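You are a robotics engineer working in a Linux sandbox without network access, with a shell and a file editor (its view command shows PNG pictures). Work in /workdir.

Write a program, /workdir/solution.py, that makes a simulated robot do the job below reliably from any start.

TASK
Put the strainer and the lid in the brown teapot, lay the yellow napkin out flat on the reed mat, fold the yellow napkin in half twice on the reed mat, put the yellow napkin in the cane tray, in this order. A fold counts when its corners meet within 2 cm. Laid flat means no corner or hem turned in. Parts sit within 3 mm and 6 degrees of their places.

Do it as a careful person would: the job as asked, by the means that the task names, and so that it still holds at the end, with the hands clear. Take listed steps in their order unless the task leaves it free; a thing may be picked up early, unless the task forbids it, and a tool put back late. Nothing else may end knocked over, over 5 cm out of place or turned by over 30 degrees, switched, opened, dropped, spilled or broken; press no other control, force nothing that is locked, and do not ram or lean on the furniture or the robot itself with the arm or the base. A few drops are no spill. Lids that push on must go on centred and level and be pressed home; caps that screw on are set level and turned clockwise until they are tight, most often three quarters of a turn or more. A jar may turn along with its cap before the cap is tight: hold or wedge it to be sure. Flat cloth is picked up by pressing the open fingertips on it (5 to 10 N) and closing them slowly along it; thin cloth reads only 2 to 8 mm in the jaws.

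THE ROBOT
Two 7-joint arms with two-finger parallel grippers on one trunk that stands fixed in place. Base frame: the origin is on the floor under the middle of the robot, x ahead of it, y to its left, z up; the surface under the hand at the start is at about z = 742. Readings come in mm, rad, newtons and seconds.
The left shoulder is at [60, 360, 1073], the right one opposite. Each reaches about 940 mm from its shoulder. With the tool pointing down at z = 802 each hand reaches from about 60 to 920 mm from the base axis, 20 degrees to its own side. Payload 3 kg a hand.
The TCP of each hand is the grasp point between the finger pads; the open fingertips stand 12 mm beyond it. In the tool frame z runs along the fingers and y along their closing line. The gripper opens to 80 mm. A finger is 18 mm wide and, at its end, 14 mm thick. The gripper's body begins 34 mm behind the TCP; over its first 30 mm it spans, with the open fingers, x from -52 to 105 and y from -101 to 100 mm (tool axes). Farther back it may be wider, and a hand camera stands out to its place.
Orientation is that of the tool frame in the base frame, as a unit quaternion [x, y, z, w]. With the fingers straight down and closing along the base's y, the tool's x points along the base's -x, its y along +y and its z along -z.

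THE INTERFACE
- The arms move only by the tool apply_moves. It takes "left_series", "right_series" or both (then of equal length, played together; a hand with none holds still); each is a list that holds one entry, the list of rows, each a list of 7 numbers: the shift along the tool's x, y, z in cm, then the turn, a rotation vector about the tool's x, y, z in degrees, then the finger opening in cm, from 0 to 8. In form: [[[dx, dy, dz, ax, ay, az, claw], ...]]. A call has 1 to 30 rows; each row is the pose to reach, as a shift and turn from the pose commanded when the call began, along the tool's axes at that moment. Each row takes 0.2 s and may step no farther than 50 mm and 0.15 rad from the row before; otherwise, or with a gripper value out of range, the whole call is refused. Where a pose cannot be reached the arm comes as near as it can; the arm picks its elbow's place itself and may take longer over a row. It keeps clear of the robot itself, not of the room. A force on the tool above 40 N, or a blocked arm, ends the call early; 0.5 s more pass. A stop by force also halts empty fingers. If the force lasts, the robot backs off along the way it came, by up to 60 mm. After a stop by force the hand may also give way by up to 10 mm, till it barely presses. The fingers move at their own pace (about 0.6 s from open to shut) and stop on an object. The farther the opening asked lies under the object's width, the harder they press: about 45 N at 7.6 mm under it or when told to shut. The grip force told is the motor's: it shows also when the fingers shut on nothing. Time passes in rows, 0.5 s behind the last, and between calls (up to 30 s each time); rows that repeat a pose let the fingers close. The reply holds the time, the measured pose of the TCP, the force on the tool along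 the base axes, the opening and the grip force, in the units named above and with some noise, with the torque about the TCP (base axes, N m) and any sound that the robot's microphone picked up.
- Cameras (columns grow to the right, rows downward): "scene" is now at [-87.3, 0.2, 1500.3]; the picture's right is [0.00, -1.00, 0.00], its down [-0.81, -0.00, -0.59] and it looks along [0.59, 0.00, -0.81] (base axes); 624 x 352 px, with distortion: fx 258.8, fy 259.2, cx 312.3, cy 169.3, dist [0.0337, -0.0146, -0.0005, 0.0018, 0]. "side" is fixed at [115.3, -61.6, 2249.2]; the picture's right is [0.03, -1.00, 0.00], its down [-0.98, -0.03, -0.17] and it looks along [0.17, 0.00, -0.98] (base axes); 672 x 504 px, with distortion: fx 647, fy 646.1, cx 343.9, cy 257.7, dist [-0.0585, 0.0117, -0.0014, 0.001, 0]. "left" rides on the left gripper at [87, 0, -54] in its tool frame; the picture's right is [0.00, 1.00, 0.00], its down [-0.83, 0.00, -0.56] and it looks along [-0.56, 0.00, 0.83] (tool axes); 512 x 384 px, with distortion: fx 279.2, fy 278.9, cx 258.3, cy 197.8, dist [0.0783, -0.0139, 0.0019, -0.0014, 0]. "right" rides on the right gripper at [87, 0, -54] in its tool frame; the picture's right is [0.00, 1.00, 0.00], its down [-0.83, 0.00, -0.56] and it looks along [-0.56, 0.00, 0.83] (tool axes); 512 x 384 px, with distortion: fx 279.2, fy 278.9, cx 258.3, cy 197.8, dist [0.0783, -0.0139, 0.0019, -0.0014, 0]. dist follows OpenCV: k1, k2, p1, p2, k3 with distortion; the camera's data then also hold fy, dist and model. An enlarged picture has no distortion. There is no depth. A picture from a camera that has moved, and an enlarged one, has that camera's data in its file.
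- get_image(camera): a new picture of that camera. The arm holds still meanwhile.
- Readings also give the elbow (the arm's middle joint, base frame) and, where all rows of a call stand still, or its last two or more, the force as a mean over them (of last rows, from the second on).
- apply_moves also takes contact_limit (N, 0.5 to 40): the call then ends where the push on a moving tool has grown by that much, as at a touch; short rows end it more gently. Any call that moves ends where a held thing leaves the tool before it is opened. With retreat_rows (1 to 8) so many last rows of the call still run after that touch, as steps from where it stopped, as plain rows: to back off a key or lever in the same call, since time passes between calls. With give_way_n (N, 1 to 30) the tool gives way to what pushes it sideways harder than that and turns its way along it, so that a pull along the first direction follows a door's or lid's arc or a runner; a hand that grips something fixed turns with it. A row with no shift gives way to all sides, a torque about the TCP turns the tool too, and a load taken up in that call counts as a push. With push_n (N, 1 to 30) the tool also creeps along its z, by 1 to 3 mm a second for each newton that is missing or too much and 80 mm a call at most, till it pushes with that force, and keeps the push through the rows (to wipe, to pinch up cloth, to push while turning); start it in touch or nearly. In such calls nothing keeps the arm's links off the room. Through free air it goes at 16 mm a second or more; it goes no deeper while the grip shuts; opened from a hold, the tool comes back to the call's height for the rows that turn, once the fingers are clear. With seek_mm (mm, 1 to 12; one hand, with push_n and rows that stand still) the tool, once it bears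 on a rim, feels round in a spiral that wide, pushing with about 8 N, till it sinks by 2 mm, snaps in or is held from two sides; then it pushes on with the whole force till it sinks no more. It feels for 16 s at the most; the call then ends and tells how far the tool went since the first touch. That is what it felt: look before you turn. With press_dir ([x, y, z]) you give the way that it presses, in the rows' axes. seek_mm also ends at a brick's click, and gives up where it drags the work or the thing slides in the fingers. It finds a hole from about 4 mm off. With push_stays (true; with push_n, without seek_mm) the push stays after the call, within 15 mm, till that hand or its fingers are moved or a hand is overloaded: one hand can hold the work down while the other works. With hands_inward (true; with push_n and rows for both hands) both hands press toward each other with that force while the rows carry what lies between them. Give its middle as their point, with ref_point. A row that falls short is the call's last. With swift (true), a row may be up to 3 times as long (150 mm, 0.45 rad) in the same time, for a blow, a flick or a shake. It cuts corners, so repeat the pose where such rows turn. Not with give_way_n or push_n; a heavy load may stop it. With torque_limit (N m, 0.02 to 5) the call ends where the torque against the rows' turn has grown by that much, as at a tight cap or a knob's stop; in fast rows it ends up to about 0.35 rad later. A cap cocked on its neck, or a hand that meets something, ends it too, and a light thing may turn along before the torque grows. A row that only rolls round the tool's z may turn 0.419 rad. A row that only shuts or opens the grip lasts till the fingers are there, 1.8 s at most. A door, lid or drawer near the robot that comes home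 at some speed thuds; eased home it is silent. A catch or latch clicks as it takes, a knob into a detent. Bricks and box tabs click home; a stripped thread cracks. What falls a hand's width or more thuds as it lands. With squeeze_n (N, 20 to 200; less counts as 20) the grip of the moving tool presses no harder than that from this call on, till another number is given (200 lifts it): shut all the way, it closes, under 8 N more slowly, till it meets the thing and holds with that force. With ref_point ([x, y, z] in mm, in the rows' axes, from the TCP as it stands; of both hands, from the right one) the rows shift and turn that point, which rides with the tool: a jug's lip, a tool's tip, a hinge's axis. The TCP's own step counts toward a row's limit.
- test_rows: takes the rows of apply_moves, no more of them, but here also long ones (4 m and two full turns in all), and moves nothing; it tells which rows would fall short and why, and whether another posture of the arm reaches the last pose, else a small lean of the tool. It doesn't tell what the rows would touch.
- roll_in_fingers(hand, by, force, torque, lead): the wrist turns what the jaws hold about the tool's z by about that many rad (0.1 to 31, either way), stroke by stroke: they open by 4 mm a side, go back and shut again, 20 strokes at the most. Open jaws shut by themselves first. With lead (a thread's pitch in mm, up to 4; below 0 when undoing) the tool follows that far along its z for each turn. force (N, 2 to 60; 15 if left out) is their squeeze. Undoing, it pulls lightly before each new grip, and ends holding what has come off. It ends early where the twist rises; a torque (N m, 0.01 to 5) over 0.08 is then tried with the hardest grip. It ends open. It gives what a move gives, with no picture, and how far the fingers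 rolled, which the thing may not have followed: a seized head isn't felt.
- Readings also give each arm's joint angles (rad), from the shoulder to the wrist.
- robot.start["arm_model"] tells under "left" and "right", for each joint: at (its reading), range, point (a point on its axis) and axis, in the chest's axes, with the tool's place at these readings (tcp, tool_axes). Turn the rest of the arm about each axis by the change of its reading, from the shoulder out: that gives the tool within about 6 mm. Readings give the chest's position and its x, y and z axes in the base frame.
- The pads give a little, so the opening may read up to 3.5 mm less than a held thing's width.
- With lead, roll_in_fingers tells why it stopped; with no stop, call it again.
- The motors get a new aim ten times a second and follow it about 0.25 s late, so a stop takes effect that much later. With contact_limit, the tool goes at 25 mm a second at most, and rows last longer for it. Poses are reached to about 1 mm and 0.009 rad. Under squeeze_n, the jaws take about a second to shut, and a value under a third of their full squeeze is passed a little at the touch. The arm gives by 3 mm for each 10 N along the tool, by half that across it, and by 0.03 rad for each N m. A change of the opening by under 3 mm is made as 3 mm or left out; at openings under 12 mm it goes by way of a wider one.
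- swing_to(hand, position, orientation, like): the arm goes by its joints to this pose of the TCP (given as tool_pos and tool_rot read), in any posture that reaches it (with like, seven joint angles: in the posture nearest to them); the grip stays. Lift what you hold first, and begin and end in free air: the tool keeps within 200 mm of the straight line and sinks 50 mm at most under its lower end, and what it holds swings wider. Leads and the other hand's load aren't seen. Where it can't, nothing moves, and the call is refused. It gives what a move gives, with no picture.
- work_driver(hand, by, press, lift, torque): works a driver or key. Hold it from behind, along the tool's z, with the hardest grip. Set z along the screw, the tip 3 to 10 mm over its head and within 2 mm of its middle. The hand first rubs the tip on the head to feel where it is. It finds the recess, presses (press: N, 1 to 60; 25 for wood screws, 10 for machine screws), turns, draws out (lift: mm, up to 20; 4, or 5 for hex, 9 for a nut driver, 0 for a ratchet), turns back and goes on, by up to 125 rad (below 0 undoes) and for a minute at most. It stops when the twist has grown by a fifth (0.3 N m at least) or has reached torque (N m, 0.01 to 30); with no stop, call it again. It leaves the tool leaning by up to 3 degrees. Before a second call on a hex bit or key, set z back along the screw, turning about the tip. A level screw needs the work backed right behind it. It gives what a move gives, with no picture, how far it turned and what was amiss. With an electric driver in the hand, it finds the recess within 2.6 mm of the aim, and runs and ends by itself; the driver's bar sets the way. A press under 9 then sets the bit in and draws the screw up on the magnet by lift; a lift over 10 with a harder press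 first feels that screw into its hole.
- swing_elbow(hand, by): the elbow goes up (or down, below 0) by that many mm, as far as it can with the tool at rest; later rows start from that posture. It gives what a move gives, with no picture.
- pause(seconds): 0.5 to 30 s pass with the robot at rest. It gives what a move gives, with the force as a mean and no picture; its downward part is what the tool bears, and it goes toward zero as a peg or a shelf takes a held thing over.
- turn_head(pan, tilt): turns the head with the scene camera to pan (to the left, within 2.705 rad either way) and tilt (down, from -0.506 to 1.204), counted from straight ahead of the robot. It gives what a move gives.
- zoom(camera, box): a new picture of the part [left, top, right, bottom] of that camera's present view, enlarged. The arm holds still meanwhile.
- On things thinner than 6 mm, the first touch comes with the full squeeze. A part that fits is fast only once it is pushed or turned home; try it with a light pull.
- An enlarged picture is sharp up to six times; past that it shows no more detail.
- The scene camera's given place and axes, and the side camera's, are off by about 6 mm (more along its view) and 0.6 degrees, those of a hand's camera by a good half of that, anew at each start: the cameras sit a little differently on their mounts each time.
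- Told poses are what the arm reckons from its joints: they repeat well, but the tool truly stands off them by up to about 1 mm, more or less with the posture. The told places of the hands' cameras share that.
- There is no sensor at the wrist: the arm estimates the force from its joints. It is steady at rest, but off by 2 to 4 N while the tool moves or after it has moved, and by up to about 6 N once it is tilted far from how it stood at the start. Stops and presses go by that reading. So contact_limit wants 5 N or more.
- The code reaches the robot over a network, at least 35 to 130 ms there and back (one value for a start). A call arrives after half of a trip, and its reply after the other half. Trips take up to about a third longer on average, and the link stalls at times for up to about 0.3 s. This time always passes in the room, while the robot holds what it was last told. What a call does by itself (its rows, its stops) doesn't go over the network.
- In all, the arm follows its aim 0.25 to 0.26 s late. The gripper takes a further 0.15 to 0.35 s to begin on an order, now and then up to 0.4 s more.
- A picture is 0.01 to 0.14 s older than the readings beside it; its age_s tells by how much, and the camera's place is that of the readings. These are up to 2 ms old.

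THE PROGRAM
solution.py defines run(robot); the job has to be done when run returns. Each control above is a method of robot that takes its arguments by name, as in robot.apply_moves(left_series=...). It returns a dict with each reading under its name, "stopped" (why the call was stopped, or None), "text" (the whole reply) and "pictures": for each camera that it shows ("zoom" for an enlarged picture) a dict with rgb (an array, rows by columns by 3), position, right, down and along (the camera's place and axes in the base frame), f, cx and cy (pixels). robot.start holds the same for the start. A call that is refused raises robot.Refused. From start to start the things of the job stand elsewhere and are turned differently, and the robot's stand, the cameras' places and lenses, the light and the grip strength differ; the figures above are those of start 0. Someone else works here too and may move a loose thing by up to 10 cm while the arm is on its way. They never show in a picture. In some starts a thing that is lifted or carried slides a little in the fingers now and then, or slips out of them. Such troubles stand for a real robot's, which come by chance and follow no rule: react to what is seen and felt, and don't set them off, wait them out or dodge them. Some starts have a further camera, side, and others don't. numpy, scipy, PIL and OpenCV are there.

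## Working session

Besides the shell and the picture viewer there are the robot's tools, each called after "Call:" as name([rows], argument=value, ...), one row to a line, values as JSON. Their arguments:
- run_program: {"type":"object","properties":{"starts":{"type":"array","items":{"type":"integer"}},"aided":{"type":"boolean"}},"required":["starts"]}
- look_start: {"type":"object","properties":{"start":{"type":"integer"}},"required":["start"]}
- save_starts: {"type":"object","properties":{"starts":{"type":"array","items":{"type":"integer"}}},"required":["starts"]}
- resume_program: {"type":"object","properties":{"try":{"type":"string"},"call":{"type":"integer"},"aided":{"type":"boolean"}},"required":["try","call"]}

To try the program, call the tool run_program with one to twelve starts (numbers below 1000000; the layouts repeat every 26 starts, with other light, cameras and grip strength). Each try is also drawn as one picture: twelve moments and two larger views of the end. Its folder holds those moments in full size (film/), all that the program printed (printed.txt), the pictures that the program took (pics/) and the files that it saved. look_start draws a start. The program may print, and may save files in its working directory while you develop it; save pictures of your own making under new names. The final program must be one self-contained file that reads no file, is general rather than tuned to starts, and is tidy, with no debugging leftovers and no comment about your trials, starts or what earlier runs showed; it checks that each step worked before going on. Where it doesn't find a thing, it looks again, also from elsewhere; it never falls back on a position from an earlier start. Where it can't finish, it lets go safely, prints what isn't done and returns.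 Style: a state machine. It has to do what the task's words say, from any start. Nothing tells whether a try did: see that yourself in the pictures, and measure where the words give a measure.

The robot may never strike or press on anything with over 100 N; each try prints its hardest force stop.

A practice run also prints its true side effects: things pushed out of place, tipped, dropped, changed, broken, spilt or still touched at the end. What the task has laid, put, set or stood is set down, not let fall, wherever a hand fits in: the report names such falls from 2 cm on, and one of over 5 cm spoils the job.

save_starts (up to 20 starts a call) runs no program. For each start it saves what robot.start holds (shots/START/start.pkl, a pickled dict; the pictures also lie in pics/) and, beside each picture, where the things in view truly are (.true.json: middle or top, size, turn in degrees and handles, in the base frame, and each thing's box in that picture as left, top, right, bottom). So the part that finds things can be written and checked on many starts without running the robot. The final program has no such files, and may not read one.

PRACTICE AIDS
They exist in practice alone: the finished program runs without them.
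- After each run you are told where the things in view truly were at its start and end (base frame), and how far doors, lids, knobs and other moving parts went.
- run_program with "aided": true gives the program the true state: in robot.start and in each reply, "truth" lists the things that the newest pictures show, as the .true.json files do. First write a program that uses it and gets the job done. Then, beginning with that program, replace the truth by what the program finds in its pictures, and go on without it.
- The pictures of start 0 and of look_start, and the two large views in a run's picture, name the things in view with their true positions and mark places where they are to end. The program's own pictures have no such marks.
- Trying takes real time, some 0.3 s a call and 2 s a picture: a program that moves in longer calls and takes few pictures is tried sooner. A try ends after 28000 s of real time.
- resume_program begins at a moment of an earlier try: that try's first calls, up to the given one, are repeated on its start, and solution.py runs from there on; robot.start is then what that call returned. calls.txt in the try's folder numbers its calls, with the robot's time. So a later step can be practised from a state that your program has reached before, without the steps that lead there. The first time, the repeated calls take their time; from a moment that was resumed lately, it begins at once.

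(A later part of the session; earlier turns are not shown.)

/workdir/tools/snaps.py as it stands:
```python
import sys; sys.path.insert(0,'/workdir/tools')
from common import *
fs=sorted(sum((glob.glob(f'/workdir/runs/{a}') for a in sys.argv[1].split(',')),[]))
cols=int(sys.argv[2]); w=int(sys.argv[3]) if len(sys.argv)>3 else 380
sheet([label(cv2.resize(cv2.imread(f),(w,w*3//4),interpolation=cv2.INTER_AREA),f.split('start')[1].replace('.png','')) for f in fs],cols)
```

Call:
resume_program(try="022_start9", call=183, aided=true)

```text
start 9: the program ran to its end; ended at 449 s after 53 calls; force stops 0; side effects: none; picture: runs/031_start9/film.png
truly, at the start (base frame, mm): teapot strainer middle [791.0, 246.0, 768.0], turned -126.0 degrees; brown teapot lid middle [676.0, 387.0, 756.0], turned 84.0 degrees; yellow napkin middle [511.0, 308.0, 761.0], its own corners [[429.0, 308.0, 741.0], [483.0, 249.0, 741.0], [607.0, 260.0, 757.0], [477.0, 340.0, 777.0]], 23% lying open; reed mat top [565.0, -70.0, 742.0], turned 0.0 degrees; tea tray top [547.0, -420.0, 745.0], turned -90.0 degrees
truly, at the end (base frame, mm): teapot strainer middle [670.0, -423.0, 808.0], turned -125.0 degrees; brown teapot lid middle [669.0, -424.0, 846.0], turned 84.0 degrees; yellow napkin middle [588.0, -66.0, 746.0], its own corners [[663.0, -194.0, 746.0], [639.0, -194.0, 752.0], [434.0, -18.0, 744.0], [451.0, -24.0, 748.0]], 49% lying open; reed mat top [565.0, -70.0, 742.0], turned 0.0 degrees; tea tray top [547.0, -420.0, 745.0], turned -90.0 degrees
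```

```bash
cd /workdir; python3 tools/snaps.py '030*/s0*.png,031*/s0*.png' 6 300; grep -h SNAP runs/03[01]*/log.txt | grep -v "_off\|_1[23] " | cut -d' ' -f5- | sed 's/open.*all [0-9]*//' | cut -c1-150
```

```text
c40d3_25 [ 630.4 -120.9  755.9] [-3.4  0.5 11.4] o 25.2  [[668, -161, 743], [664, -153, 743], [438, 3, 743], [445, -6, 745]]
c40d3_0 [ 630.9 -121.2  755.9] [-1.3  0.6 11. ] o 5.1  [[661, -157, 743], [660, -152, 743], [442, -6, 743], [450, -16, 744]]
c40d3_up20 [ 628.7 -122.7  773.7] [-0.7  1.2 -0.7] o 2.0  [[642, -164, 743], [664, -163, 743], [442, -6, 743], [453, -25, 743]]
c40d3_up45 [ 629.1 -122.   798.3] [-1.9 -0.4 -1. ] o 2.0  [[628, -157, 752], [665, -164, 743], [442, -6, 743], [457, -33, 743]]
c40d10_25 [568.3 -73.3 756.8] [-1.2 -0.2  2.9] o 25.8  [[652, -173, 743], [660, -166, 743], [445, -10, 743], [461, -37, 743]]
c40d10_0 [568.4 -72.8 756.6] [-2.1  0.9  4.7] o 4.1  [[652, -175, 743], [659, -167, 743], [449, -21, 743], [469, -48, 743]]
c40d10_up20 [563.2 -76.  772.6] [-0.5  1.3 -2. ] o 2.0  [[645, -184, 743], [654, -171, 743], [448, -20, 743], [465, -48, 743]]
c40d10_up45 [563.  -76.1 798.1] [-0.8 -0.6 -0.4] o 2.0  [[635, -184, 743], [653, -171, 743], [448, -21, 743], [470, -59, 743]]
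c40d1.5_25 [485.7 -34.  755.8] [-2.1  1.4 10.2] o 15.6  [[632, -180, 743], [639, -170, 743], [451, -5, 744], [467, -44, 743]]
c40d1.5_0 [485.4 -34.1 755.9] [-0.9 -0.7  8.9] o 3.1  [[633, -181, 743], [640, -171, 743], [453, -8, 746], [467, -44, 743]]
c40d1.5_up20 [484.6 -35.  773.2] [0.  0.2 0.3] o 2.4  [[633, -181, 743], [640, -171, 743], [451, -12, 743], [471, -48, 748]]
c40d1.5_up45 [484.5 -35.  798.4] [-2.3  0.2 -2.3] o 2.4  [[635, -182, 743], [640, -171, 743], [454, -23, 747], [469, -47, 774]]
e30d3l2_24 [ 667.3 -140.1  755.3] [-0.9 -0.9  4.5] o 24.1  [[678, -163, 746], [671, -156, 742], [437, 8, 743], [444, 0, 745]]
e30d3l2_0 [ 674.3 -131.2  755.7] [-3.1 -3.4 10.3] o 2.7  [[688, -144, 750], [680, -136, 743], [439, 3, 743], [447, -5, 745]]
e30d3l2_up20 [ 673.  -131.1  773.4] [-0.6  1.1 -0.9] o 2.7  [[686, -144, 768], [679, -136, 760], [439, 3, 743], [447, -5, 745]]
e30d3l2_up45 [ 677.6 -124.7  799. ] [-2.1  0.5 -0.4] o 2.7  [[691, -138, 793], [683, -129, 786], [441, 1, 743], [449, -8, 745]]
e30d3l5_24 [565.7 -90.8 755.9] [-6.1 -7.2 13.7] o 22.4  [[681, -177, 746], [648, -173, 754], [446, 6, 743], [457, -8, 745]]
e30d3l5_0 [573.9 -79.3 757.3] [-3.2  0.4 14.1] o 4.1  [[679, -175, 747], [646, -166, 754], [448, 6, 743], [460, -8, 745]]
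e30d3l5_up20 [573.2 -79.7 773.9] [-1.4  0.4 -0.7] o 1.7  [[676, -177, 748], [646, -170, 753], [448, 6, 743], [459, -8, 746]]
e30d3l5_up45 [577.9 -73.5 799.1] [-1.6  0.3 -0.7] o 1.7  [[669, -177, 746], [645, -171, 753], [449, 6, 743], [465, -14, 744]]
e30d3l0_24 [460.  -25.2 755.8] [-2.2 -4.2 11.9] o 24.1  [[663, -194, 746], [640, -193, 752], [436, -19, 743], [451, -32, 746]]
e30d3l0_0 [467.  -15.5 756.1] [-2.9 -2.3 11.8] o 3.7  [[663, -194, 746], [640, -193, 752], [450, -5, 742], [463, -13, 755]]
e30d3l0_up20 [466.2 -15.7 773.8] [-1.2  0.1 -2.2] o 1.7  [[663, -194, 746], [640, -194, 752], [438, -14, 744], [462, -13, 772]]
e30d3l0_up45 [470.7  -9.8 798.7] [-1.8  0.5 -0.2] o 1.7  [[663, -194, 746], [639, -194, 752], [438, -14, 743], [467, -7, 797]]
```

```bash
cd /workdir; ls; ls dev tools; wc -l dev/p_*.py; cat dev/queue.txt
```

```text
__pycache__
dev
dev_old
pics
runs
shots
solution.py
start0
tools
dev:
base0.py
d_draw.py
d_job.py
d_log.py
d_resume.py
d_trace.py
e1.py
e2.py
e3.py
e4.py
e5.py
e6.py
p_cloth.py
p_core.py
p_eyes.py
p_fold.py
p_head.py
p_job.py
p_outline.py
p_shapes.py
p_teapot.py
queue.txt
t1.py
x1.py
x2.py
x3.py
x4.py
x5.py
x_again.py
x_exp.py
x_film.py
x_lab.py
x_until.py

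tools:
b.sh
big.py
common.py
corn2.py
corners.py
drawn.py
ex.py
fake.py
flaws.py
folds.py
mk.sh
mont.py
naps.py
ov2.py
overview.py
plans.py
rows.py
seq.py
smoke.py
snaps.py
sub.py
  360 dev/p_cloth.py
  293 dev/p_core.py
  169 dev/p_eyes.py
  163 dev/p_fold.py
    4 dev/p_head.py
   61 dev/p_job.py
  176 dev/p_outline.py
  115 dev/p_shapes.py
  175 dev/p_teapot.py
 1516 total
C
```

View /tmp/m.png

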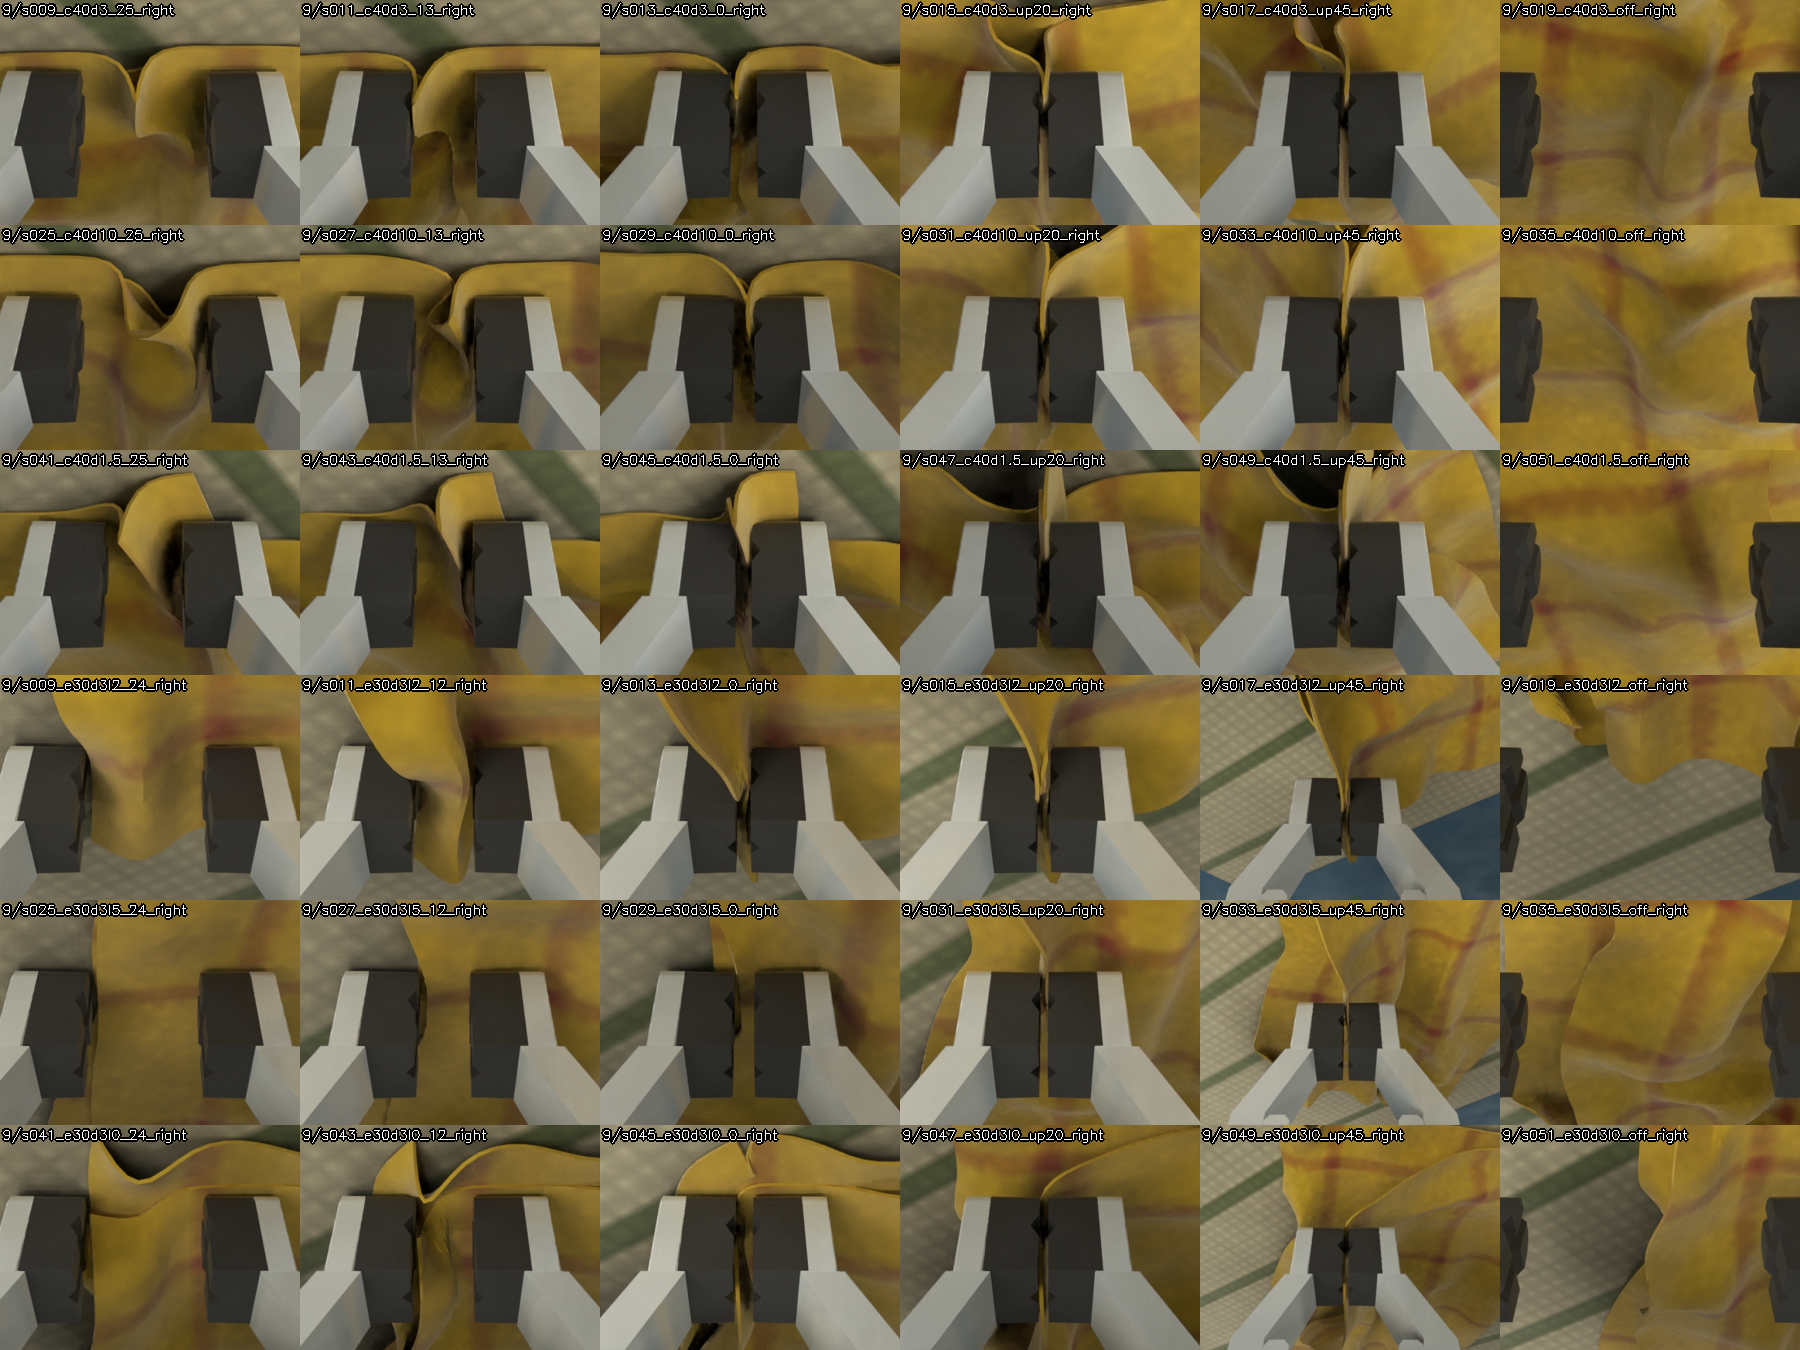

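```bash
cd /workdir; cat dev/p_head.py dev/p_core.py
```

```text
"""Puts the strainer and the lid in the teapot, lays the napkin out flat, folds it twice and stows it in the tray.

Lengths are in mm and angles in degrees, in the robot's base frame. Job at the end of the file is the state machine.
"""
import copy
from collections import Counter, namedtuple
from itertools import product

import cv2
import numpy as np
from scipy.ndimage import gaussian_filter1d, maximum_filter1d, median_filter
from scipy.optimize import least_squares
from scipy.spatial.transform import Rotation

HANDS = ("left", "right")
SIDE = {"left": 1.0, "right": -1.0}
UP = np.array([0.0, 0.0, 1.0])
FINGERS_DOWN = np.diag([-1.0, 1.0, -1.0])
FINGERTIP = 12.0          # mm from the TCP to the end of the fingers
FINGER_WIDTH = 18.0
WRIST_BACK, WRIST_SIDE = 207.0, 88.0
ARM_SPAN = 702.0          # shoulder to wrist, a little short of the stretched arm
SAFE_HEIGHT = 890.0       # the fingers pass over everything on the table

# A stop on a hand's way. None keeps a value; step is the length of a row in mm.
To = namedtuple("To", "position rotation claw step", defaults=(None, None, None, 45.0))


# ---------------------------------------------------------------- geometry

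def unit(v):
    v = np.asarray(v, float)
    return v / max(np.linalg.norm(v), 1e-9)


def dist(a, b):
    return float(np.linalg.norm(np.asarray(a, float) - np.asarray(b, float)))


def heading(v):
    return float(np.degrees(np.arctan2(v[1], v[0])))


def along(degrees):
    return np.array([np.cos(np.radians(degrees)), np.sin(np.radians(degrees))])


def wrap(degrees):
    return (degrees + 180.0) % 360.0 - 180.0


def across(v):
    """The plane vector turned a quarter to the left."""
    return np.array([-v[1], v[0]], float)


def at(xy, z):
    return np.array([xy[0], xy[1], z], float)


def turn(axis, degrees):
    return Rotation.from_rotvec(unit(axis) * np.radians(degrees)).as_matrix()


def tool(yaw, tilt=0.0):
    """Fingers down, the camera behind them as seen along yaw; tilt swings the fingers toward yaw."""
    return turn(UP, yaw) @ turn([0, -1, 0], tilt) @ FINGERS_DOWN


def fingertip_drop(rotation, claw):
    """How far the lowest edge of the fingertips lies under the TCP."""
    return float(np.abs(rotation[2]) @ [FINGER_WIDTH / 2, claw / 2 + 7, FINGERTIP])


def other(hand):
    return HANDS[hand == "left"]


def yaw_of(rotation):
    q = Rotation.from_matrix(rotation @ FINGERS_DOWN).as_quat()
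    return wrap(2 * np.degrees(np.arctan2(q[2], q[3])))


# ---------------------------------------------------------------- arms

class Arms:
    """Moves the two hands through poses given in the base frame."""

    def __init__(self, robot):
        self.robot = robot
        self.reading = dict(robot.start)
        self.aim = {h: self.pose(h) for h in HANDS}
        self.claw = {h: min(self.opening(h), 80.0) if self.grip(h) < 3 else 0.0 for h in HANDS}
        chest = np.array(robot.start["chest position"])
        self.shoulder = {h: chest + robot.start["arm_model"][h]["point"][0] for h in HANDS}

    def pose(self, hand):
        return (np.array(self.reading[hand + "_tool_pos"], float),
                Rotation.from_quat(self.reading[hand + "_tool_rot"]).as_matrix())

    def opening(self, hand):
        return self.reading[hand + "_opening"]

    def grip(self, hand):
        return self.reading[hand + "_grasp_force"]

    def force(self, hand):
        return np.array(self.reading[hand + "_ft_force"], float)

    def call(self, name, **arguments):
        reply = getattr(self.robot, name)(**arguments)
        self.reading.update(reply)
        return reply

    def bearing(self, hand, point):
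        return heading(np.asarray(point)[:2] - self.shoulder[hand][:2])

    def spare(self, hand, position, rotation):
        """How many mm of reach the arm has left at this pose."""
        axis = rotation[:, 2]
        d = position - WRIST_BACK * axis - self.shoulder[hand]
        lengthwise = d @ axis
        return ARM_SPAN - np.hypot(lengthwise, np.linalg.norm(d - lengthwise * axis) - WRIST_SIDE)

    def leaned(self, hand, position, rotation):
        """The rotation, with the fingers swung outward as far as it takes to reach the position."""
        hinge = at(-across(along(self.bearing(hand, position))), 0)
        options = [turn(hinge, a) @ rotation for a in range(0, 61, 3)]
        spare = [self.spare(hand, position, r) for r in options]
        return next((r for r, s in zip(options, spare) if s >= 0), options[int(np.argmax(spare))])

    def roll(self, hand, position, yaw):
        """How far the wrist is rolled from the middle of its range."""
        return wrap(yaw - self.bearing(hand, position) + 45 * SIDE[hand])

    def rows(self, hand, poses):
        p0, r0 = self.aim[hand]
        return [[float(v) for v in (*(r0.T @ (p - p0) / 10),
                                    *Rotation.from_matrix(r0.T @ r).as_rotvec(degrees=True), claw / 10)]
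                for p, r, claw in poses]

    def unwound(self, hand, position, rotation):
        """A pose as six numbers that blend without taking the wrist through its end stop."""
        yaw = yaw_of(rotation)
        lean = Rotation.from_matrix(turn(UP, -yaw) @ rotation @ FINGERS_DOWN).as_rotvec(degrees=True)
        yaw = self.roll(hand, position, yaw) + self.bearing(hand, position) - 45 * SIDE[hand]
        return np.r_[position, yaw, lean[:2]]

    def trace(self, ways):
        """Cuts the ways of the hands into rows of equal number."""
        now = {h: To(*self.aim[h], self.claw[h]) for h in ways}
        poses = {h: [] for h in ways}
        for k in range(max(map(len, ways.values()))):
            ends, count = {}, 1
            for h, way in ways.items():
                goal = To(*(old if new is None else new for old, new in zip(now[h], way[min(k, len(way) - 1)])))
                ends[h] = self.unwound(h, *now[h][:2]), self.unwound(h, *goal[:2])
                change = ends[h][1] - ends[h][0]
                count = max(count, int(np.ceil(np.linalg.norm(change[:3]) / goal.step)),
                            int(np.ceil((abs(change[3]) + np.linalg.norm(change[4:])) / 8.4)))
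                now[h] = goal
            for h in ways:
                for v in np.linspace(*ends[h], count + 1)[1:]:
                    lean = Rotation.from_rotvec([v[4], v[5], 0], degrees=True).as_matrix()
                    poses[h].append((v[:3], turn(UP, v[3]) @ lean @ FINGERS_DOWN, now[h].claw))
        return poses

    def move(self, ways, rest=0, **options):
        """Plays the ways together. True if every hand got to the end of its way."""
        poses = {h: p + p[-1:] * rest for h, p in self.trace(ways).items()}
        for first in range(0, len(next(iter(poses.values()))), 30):
            part = {h: p[first:first + 30] for h, p in poses.items()}
            reply = self.call("apply_moves", **{h + "_series": [self.rows(h, p)] for h, p in part.items()}, **options)
            arrived = not reply["stopped"]
            for h, p in part.items():
                position, rotation, self.claw[h] = p[-1]
                off = dist(self.pose(h)[0], position) > 12 or \
                    Rotation.from_matrix(rotation.T @ self.pose(h)[1]).magnitude() > 0.06
                self.aim[h] = self.pose(h) if reply["stopped"] or off else (position, rotation)
                arrived &= not off
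            if not arrived:
                return False
        return True

    def clear(self, ways):
        """True if the hands can go these ways without falling short."""
        series = {}
        for h, poses in self.trace(ways).items():
            picked = np.linspace(len(poses) - 1, 0, min(len(poses), 30)).round().astype(int)[::-1]
            series[h + "_series"] = [self.rows(h, [poses[k] for k in picked])]
        try:
            return not any("fall short" in key for key in self.robot.test_rows(**series))
        except self.robot.Refused:
            return False

    def swing(self, hand, position, rotation, **options):
        try:
            self.call("swing_to", hand=hand, position=position.tolist(),
                      orientation=Rotation.from_matrix(rotation).as_quat().tolist(), **options)
        except self.robot.Refused:
            return False
        self.aim[hand] = self.pose(hand)
        return True

    def unwind(self, hand):
        """Brings a twisted upper arm back into the plane of the arm, with the tool left where it is."""
        joints = [float(j) for j in self.reading[hand + "_joint angles"]]
        if abs(joints[2]) > 0.55 and self.aim[hand][0][2] > SAFE_HEIGHT + 30:
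            joints[0] = -SIDE[hand] * float(np.radians(self.bearing(hand, self.aim[hand][0])))
            joints[2] = joints[4] = 0.0
            self.swing(hand, *self.aim[hand], like=joints)

    def travel(self, goals):
        """Lifts the hands off the work and apart, and takes them to their goals in free air."""
        gap = (self.aim["left"][0] - self.aim["right"][0])[:2]
        apart = at(unit(gap), 0) * max(340 - np.linalg.norm(gap), 0) / 2
        goals = {h: goal._replace(rotation=self.aim[h][1]) if goal.rotation is None else goal for h, goal in goals.items()}
        ways = {h: [To(self.raised(h, 790), step=30), To(self.raised(h, SAFE_HEIGHT) + SIDE[h] * apart), goal]
                for h, goal in goals.items()}
        arrived = self.move(ways, rest=1)
        for hand in sorted(goals, key=lambda h: -SIDE[h] * goals[h].position[1]):
            self.unwind(hand)
            if not (arrived or self.move({hand: [To(self.raised(hand, SAFE_HEIGHT + 50)), goals[hand]]}, rest=1)):
                self.swing(hand, *goals[hand][:2])
        return all(dist(self.aim[h][0], goal.position) < 10 for h, goal in goals.items())

    def settle(self, hand):
        """Takes up what the hand is off its aim."""
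        self.move({hand: [To(2 * self.aim[hand][0] - self.pose(hand)[0])]})

    def shifted(self, hand, by):
        return self.aim[hand][0] + np.asarray(by, float)

    def raised(self, hand, z):
        """Straight above the hand, no lower than z."""
        return at(self.aim[hand][0], max(self.aim[hand][0][2], z))


# ---------------------------------------------------------------- cameras

class View:
    """A picture with its camera."""

    def __init__(self, picture, gain=1.0):
        self.rgb = np.ascontiguousarray(picture["rgb"] * gain, np.float32)
        self.position = np.array(picture["position"], float)
        self.axes = np.array([picture[k] for k in ("right", "down", "along")], float)
        self.focal = np.array([picture["f"], picture.get("fy", picture["f"])], float)
        self.centre = np.array([picture["cx"], picture["cy"]], float)
        self.distortion = np.array(picture.get("dist", np.zeros(5)), float)
        self.size = np.array(self.rgb.shape[1::-1], float)

    def remounted(self, error):
        """The same view from a camera that is shifted (mm) and turned (degrees) along its own axes."""
        view = copy.copy(self)
        view.position = self.position + error[:3] @ self.axes
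        view.axes = Rotation.from_rotvec(error[3:], degrees=True).as_matrix() @ self.axes
        return view

    def pixels(self, points):
        local = (np.asarray(points, float) - self.position) @ self.axes.T
        depth = np.maximum(local[..., 2], 1e-3)
        x, y = np.clip(local[..., 0] / depth, -2, 2), np.clip(local[..., 1] / depth, -2, 2)
        k1, k2, p1, p2, k3 = self.distortion
        r = np.minimum(x * x + y * y, 3.0)
        gain = 1 + r * (k1 + r * (k2 + r * k3))
        return np.stack([x * gain + 2 * p1 * x * y + p2 * (r + 2 * x * x),
                         y * gain + 2 * p2 * x * y + p1 * (r + 2 * y * y)], -1) * self.focal + self.centre

    def rays(self, pixels):
        flat = (np.asarray(pixels, float).reshape(-1, 2) - self.centre) / self.focal
        flat = cv2.undistortPoints(flat[:, None], np.eye(3), self.distortion)[:, 0]
        return np.c_[flat, np.ones(len(flat))] @ self.axes

    def on_plane(self, pixels, z):
        rays = self.rays(pixels)
        return self.position[:2] + rays[:, :2] * ((z - self.position[2]) / rays[:, 2])[:, None]


class Plan:
    """A view drawn onto a level plane: rows run along the base's x, columns along its y."""

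    def __init__(self, view, middle, half, z, scale=1.0):
        self.origin = np.asarray(middle, float)[:2] - half
        self.scale = scale
        count = np.ceil(2 * np.broadcast_to(half, 2) / scale).astype(int)
        grid = np.stack(np.meshgrid(np.arange(count[0]), np.arange(count[1]), indexing="ij"), -1)
        self.grid = self.origin + grid * scale
        uv = view.pixels(np.dstack([self.grid, np.full(count, z)])).astype(np.float32)
        self.seen = ((uv > 1) & (uv < view.size - 2)).all(-1)
        self.rgb = cv2.remap(view.rgb, uv[..., 0], uv[..., 1], cv2.INTER_LINEAR)

    def points(self, pixels):
        return self.origin + np.asarray(pixels, float)[..., ::-1] * self.scale

    def pixels(self, points):
        return ((np.asarray(points, float)[..., :2] - self.origin) / self.scale)[..., ::-1]
```

```bash
cd /workdir; cat dev/p_fold.py dev/p_job.py dev/x_lab.py
```

```text
# ---------------------------------------------------------------- folding and stowing the napkin

# While the hanging halves are laid: mm drawn along, and the height over that at which their ends touch.
DRAW_OUT = ((0, 25), (40, 12), (130, -6), (190, -28), (235, -62))
DRAW_LENGTH = 275.0
FIRM = 4.0                # mm that the fingertips are aimed under the mat's top, so that both bear on the cloth
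PLEAT = 34.0              # opening from which a crease is gathered; wider ones give a blunt pleat
SCOOP = 22.0              # mm of the packet's edge that are taken between the fingers


class FoldStates(ClothWork):
    """Each fold is pinched up along its crease, so that the halves hang together, and drawn out flat."""

    def crease(self, quad, inset, tilt):
        """The hands at the middles of the quad's right side (its first) and left side (its third)."""
        middles = quad[2:].mean(0), quad[:2].mean(0)
        leftward = unit(middles[0] - middles[1])
        left, right = (middle + (self.napkin.nearest(middle) - middle) @ leftward * leftward for middle in middles)
        return Pair((left + right) / 2, heading(leftward), dist(left, right) - 2 * inset, tilt)

    def fold_stops(self, pair, angle, sign, place):
        """The stops down to the crease, those from there to where it is laid, and those away from it."""
        drop = NAPKIN / 2 - PLEAT / 2 + 2
        direction = -sign * across(along(angle))
        end = pair._replace(middle=place + direction * (drop - NAPKIN / 4), angle=angle)
        start = end.middle - DRAW_LENGTH * direction
        over = [self.pair_stop(p, drop + 25, step=30) for p in self.pair_way(pair, start, angle, 7)]
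        over += 4 * over[-1:] + [self.pair_stop(end._replace(middle=start + s * direction), drop + z, step=28) for s, z in DRAW_OUT]
        over += [self.pair_stop(end._replace(middle=end.middle - 13 * direction), 25, step=22), self.pair_stop(end, 8, step=12)]
        away = [self.pair_stop(end, 8, 24.0)] * 2 + [self.pair_stop(end, 70, 24.0, 20)]
        return self.pair_approach(pair, PLEAT), over, away, direction

    def awkwardness(self, stops):
        """How near the stops come to the limits of the arms or to the teapot."""
        cost = 0.0
        for stop in stops:
            for hand, (position, rotation, *_) in stop.items():
                spare = self.arms.spare(hand, position, rotation)
                cost += max(40 - spare, 0) + 0.4 * max(spare - 290, 0) + 200 * (1 - abs(rotation[2, 2]))
                cost += 5 * max(165 - dist(position[:2], self.table.pot), 0)
        return cost / len(stops)

    def places_on_mat(self, half):
        """Middles at which a thing that reaches this far along x and y lies well within the mat."""
        room = np.minimum(MAT_HALF - 14 - np.asarray(half), 70)
        return [self.table.mat + room * (x, y) for x in (-1, 0, 1) for y in (-0.3, 0.4, 1)]

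    def fold(self, options):
        """Folds by the first of the options that the arms can do. True once the fold is laid."""
        arms = self.arms
        for pair, angle, sign, place in options:
            down, over, away, direction = self.fold_stops(pair, angle, sign, place)
            if self.possible(self.joined(down + over + away)):
                break
        else:
            raise Stuck("the arms cannot reach to fold the napkin")
        if not (arms.move(self.joined(down)) and self.gather(pair) and arms.move(self.joined(over))):
            self.put_down(HANDS)
            return False
        arms.move(self.joined(away))
        self.napkin_at, self.crease_side = place, direction
        self.folds += 1
        return True

    def gather(self, pair):
        """Pinches up the crease with both hands. True if both have a sharp pleat."""
        self.arms.move(self.joined([self.pair_stop(pair, -FIRM, claw, 2.5) for claw in (PLEAT, *np.linspace(PLEAT, 0, 7), 0, 0)]))
        self.lift(self.joined([self.pair_stop(pair, 5, step=3)] * 2 + [self.pair_stop(pair, 25, step=8)]), rest=2)
        return all(1 < self.arms.opening(hand) < 40 for hand in HANDS)

    def fold_once(self):
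        """The first crease is laid slantwise, so that the arms have room side by side at the second."""
        self.count("folding the napkin", 10)
        pair, self.folds = self.crease(self.quad, 23, 0), 0
        options = [(pair, angle, sign, place) for angle in (35, 145) for sign in (1, -1) for place in self.places_on_mat((162, 144))]
        options.sort(key=lambda o: self.awkwardness(self.fold_stops(*o)[1][4:])
                     + self.awkwardness([self.pair_stop(Pair(o[3], (o[1] + 90) % 180, 106, 18), 0)]))
        return self.check_fold if self.fold(options[:12]) else self.spread

    def fold_again(self):
        self.count("folding the napkin", 10)
        quad = self.napkin.quad()
        quad = max((np.roll(quad, k, 0) for k in range(4)), key=lambda q: q[1, 0] - q[0, 0] if dist(q[0], q[1]) > 220 else -np.inf)
        pairs = [self.crease(quad, 20, tilt) for tilt in (18, 26)]
        options = [(pair, laid, sign, place) for pair in pairs
                   for laid in (90, pair.angle) for sign in (1, -1) for place in self.places_on_mat((80, 80))]
        options.sort(key=lambda o: self.awkwardness(self.fold_stops(*o)[1][4:]) + 30 * (o[1] != 90))
        self.fold(options[:6] + [o for o in options[6:] if o[0].tilt > 18][:10])
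        return self.check_fold

    def lies_folded(self, napkin):
        """True if the outline is the rectangle that the folds so far should leave."""
        _, short, long = napkin.box()
        size = np.linalg.norm([short, long], axis=1)
        return bool((np.abs(size - (NAPKIN / 2, NAPKIN / self.folds)) < 19).all()) and napkin.area > 0.85 * size.prod()

    def check_fold(self):
        self.napkin = self.see_napkin()
        if not self.lies_folded(self.napkin):
            return self.start_over
        if self.folds == 1:
            return self.fold_again
        self.done("fold the napkin in half twice")
        self.table.find_tray()
        return self.stow

    def start_over(self):
        self.count("folding the napkin afresh", 3)
        self.held, self.stalls, self.widest = [], 0, 0.0
        for what in ("spreading the napkin", "smoothing the napkin", "drawing the napkin taut"):
            del self.tries[what]
        return self.spread

    def stow(self):
        """Takes the packet by its last crease and tows it, its open end trailing, over the rim into the tray."""
        self.count("stowing the napkin", 6)
        arms, table, hand = self.arms, self.table, "right"
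        middle, *sides = self.napkin.box()
        side = max(sides, key=lambda s: abs(unit(s) @ self.crease_side))
        outward, direction = unit(side) * np.sign(side @ self.crease_side), along(table.tray_yaw - 90)
        edge = self.napkin.nearest(middle + outward * np.linalg.norm(side) / 2)
        end = table.tray - 50 * along(table.tray_yaw) + (NAPKIN / 4 - SCOOP + 8) * direction
        swing = wrap(heading(direction) - heading(outward))
        yaw = min((heading(outward) + 90, heading(outward) - 90),
                  key=lambda y: max(abs(arms.roll(hand, edge, y)), abs(arms.roll(hand, end, y + swing))))
        if not self.scoop(hand, edge, outward, yaw):
            return self.check_fold
        knots = np.array([edge - SCOOP * outward, edge + 10 * outward + 30 * direction, end - 290 * direction, end - 230 * direction])
        way = []
        for share in np.linspace(0, 1, 9)[1:]:
            point = at(np.array([1, 3, 3, 1]) * share ** np.arange(4) * (1 - share) ** np.arange(3, -1, -1) @ knots, MAT_Z + FINGERTIP + 40)
            way.append(To(point, arms.leaned(hand, point, tool(yaw + swing * min(1.4 * share, 1))), step=20))
        way += [To(at(end - s * direction, z + FINGERTIP), step=step) for s, z, step in (
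            (170, MAT_Z + 62, 20), (90, MAT_Z + 62, 20), (15, TRAY_Z + 28, 18), (0, TRAY_Z + 9, 8))]
        if not arms.move({hand: way}):
            self.put_down([hand])
            return self.check_fold
        arms.move({hand: [To(claw=24.0), To(), To(at(end, TRAY_Z + 50), step=10), To(at(end, SAFE_HEIGHT), step=25)]})
        self.napkin_at = end - 48 * direction
        return self.check_stowed

    def scoop(self, hand, edge, outward, yaw):
        """One finger pins the packet down while the other sweeps its folded edge up against it."""
        arms, claw = self.arms, 2 * SCOOP
        rotation = turn(at(across(outward), 0), 4) @ arms.leaned(hand, at(edge, 760), tool(yaw))
        z = MAT_Z + fingertip_drop(rotation, claw) - 2
        arms.travel({hand: To(at(edge, SAFE_HEIGHT), rotation, claw), other(hand): self.eyes.parked(other(hand), edge)})
        arms.move({hand: [To(at(edge, z + 30)), To(at(edge, z + 10), step=12), To(at(edge, z), step=3)]
                   + [To(at(edge - (SCOOP - c / 2) * outward, z), claw=c) for c in np.linspace(claw, 0, 8)[1:]] + 2 * [To()]})
        self.lift({hand: [To(at(edge - SCOOP * outward, z + 30), step=10)]}, rest=1)
        if arms.opening(hand) > 1:
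            return True
        self.put_down([hand])
        return False

    def check_stowed(self):
        napkin = self.see_napkin()
        if not (self.lies_folded(napkin) and self.table.in_tray(napkin.edge, 3).all()):
            return self.start_over
        self.done("put the napkin in the tray")
        return None


# ---------------------------------------------------------------- the job

class Job(TeapotStates, SpreadStates, FoldStates):
    """Each state is a method that does one step and returns the next state, or None at the end."""

    STEPS = ("put the strainer in the teapot", "put the lid on the teapot", "lay the napkin out flat",
             "fold the napkin in half twice", "put the napkin in the tray")

    def __init__(self, robot):
        self.arms = Arms(robot)
        self.eyes = Eyes(self.arms)
        self.table = Table(self.arms, self.eyes)
        self.chance = np.random.default_rng(0)
        self.tries, self.steps_done = Counter(), 0
        self.part, self.spot, self.foot, self.hand, self.clutter = STRAINER, None, None, None, {}
        self.napkin, self.napkin_at, self.plan = None, None, None
        self.held, self.stalls, self.widest, self.misses = [], 0, 0.0, 0
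        self.quad, self.flaw, self.worst, self.cures = None, None, 0, np.zeros(8, int)
        self.folds, self.crease_side = 0, None

    def count(self, what, limit):
        self.tries[what] += 1
        if self.tries[what] > limit:
            raise Stuck(f"{what} did not work")

    def done(self, step):
        self.steps_done = self.STEPS.index(step) + 1

    def undo(self, step):
        self.steps_done = self.STEPS.index(step)

    def survey(self):
        self.table.find_mat()
        self.table.find_tray()
        return self.find_part

    def withdraw(self):
        """Sets down what a hand may still have and takes both hands away."""
        for hand in HANDS:
            if self.arms.claw[hand] == 0:
                if self.arms.opening(hand) > 0.8:
                    self.arms.move({hand: [To(at(self.arms.aim[hand][0], MAT_Z + 20), step=5)]}, contact_limit=5)
                self.arms.move({hand: [To(claw=80.0), To()]})
        self.arms.travel({hand: self.eyes.parked(hand, (0, 0)) for hand in HANDS})

    def work(self):
        state = self.survey
        try:
            while state:
                state = state()
        except (Stuck, self.arms.robot.Refused) as trouble:
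            print(f"Stopped: {trouble}.")
        self.withdraw()
        left = self.STEPS[self.steps_done:]
        print("Not done: " + "; ".join(left) + "." if left else "All steps are done.")


def run(robot):
    Job(robot).work()

def snap(j,tag,hands=HANDS):
    for h in hands:
        r=j.arms.call('get_image',camera=h); cv2.imwrite(f's{NCALL[0]:03d}_{tag}_{h}.png',r['pictures'][h]['rgb'][:,:,::-1])
hands_=hands
def C4(): return np.array(TRUTH['yellow napkin']['own_corners'],float)
def after1(robot):
    j=revive(Spy(robot),'/workdir/runs/018_start9/memo0171_look_at_smoothing.pkl'); j.cures=np.zeros(8,int)
    j.crease_side=along(55.); j.top=[0,3]; j.folds=1; j.napkin_at=np.array([608.,-8]); STATE[0]='lab'; return j
def flat9(robot):
    j=revive(Spy(robot),'/workdir/runs/018_start9/memo0171_look_at_smoothing.pkl'); j.cures=np.zeros(8,int); STATE[0]='lab'; return j
def zsnap(j,tag,h,w=96):
    r=j.arms.call('zoom',camera=h,box=[256-w,int(310-w*.75),256+w,min(int(310+w*.75),384)]); cv2.imwrite(f's{NCALL[0]:03d}_{tag}_{h}.png',r['pictures']['zoom']['rgb'][:,:,::-1])
    log('SNAP',tag,j.arms.pose(h)[0],j.arms.force(h),'o',j.arms.opening(h),cloth())
def variant():
    p='/workdir/dev/queue.txt'; q=open(p).read().split(); open(p,'w').write(' '.join(q[1:])); log('VARIANT',q[0]); return q[0]
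```

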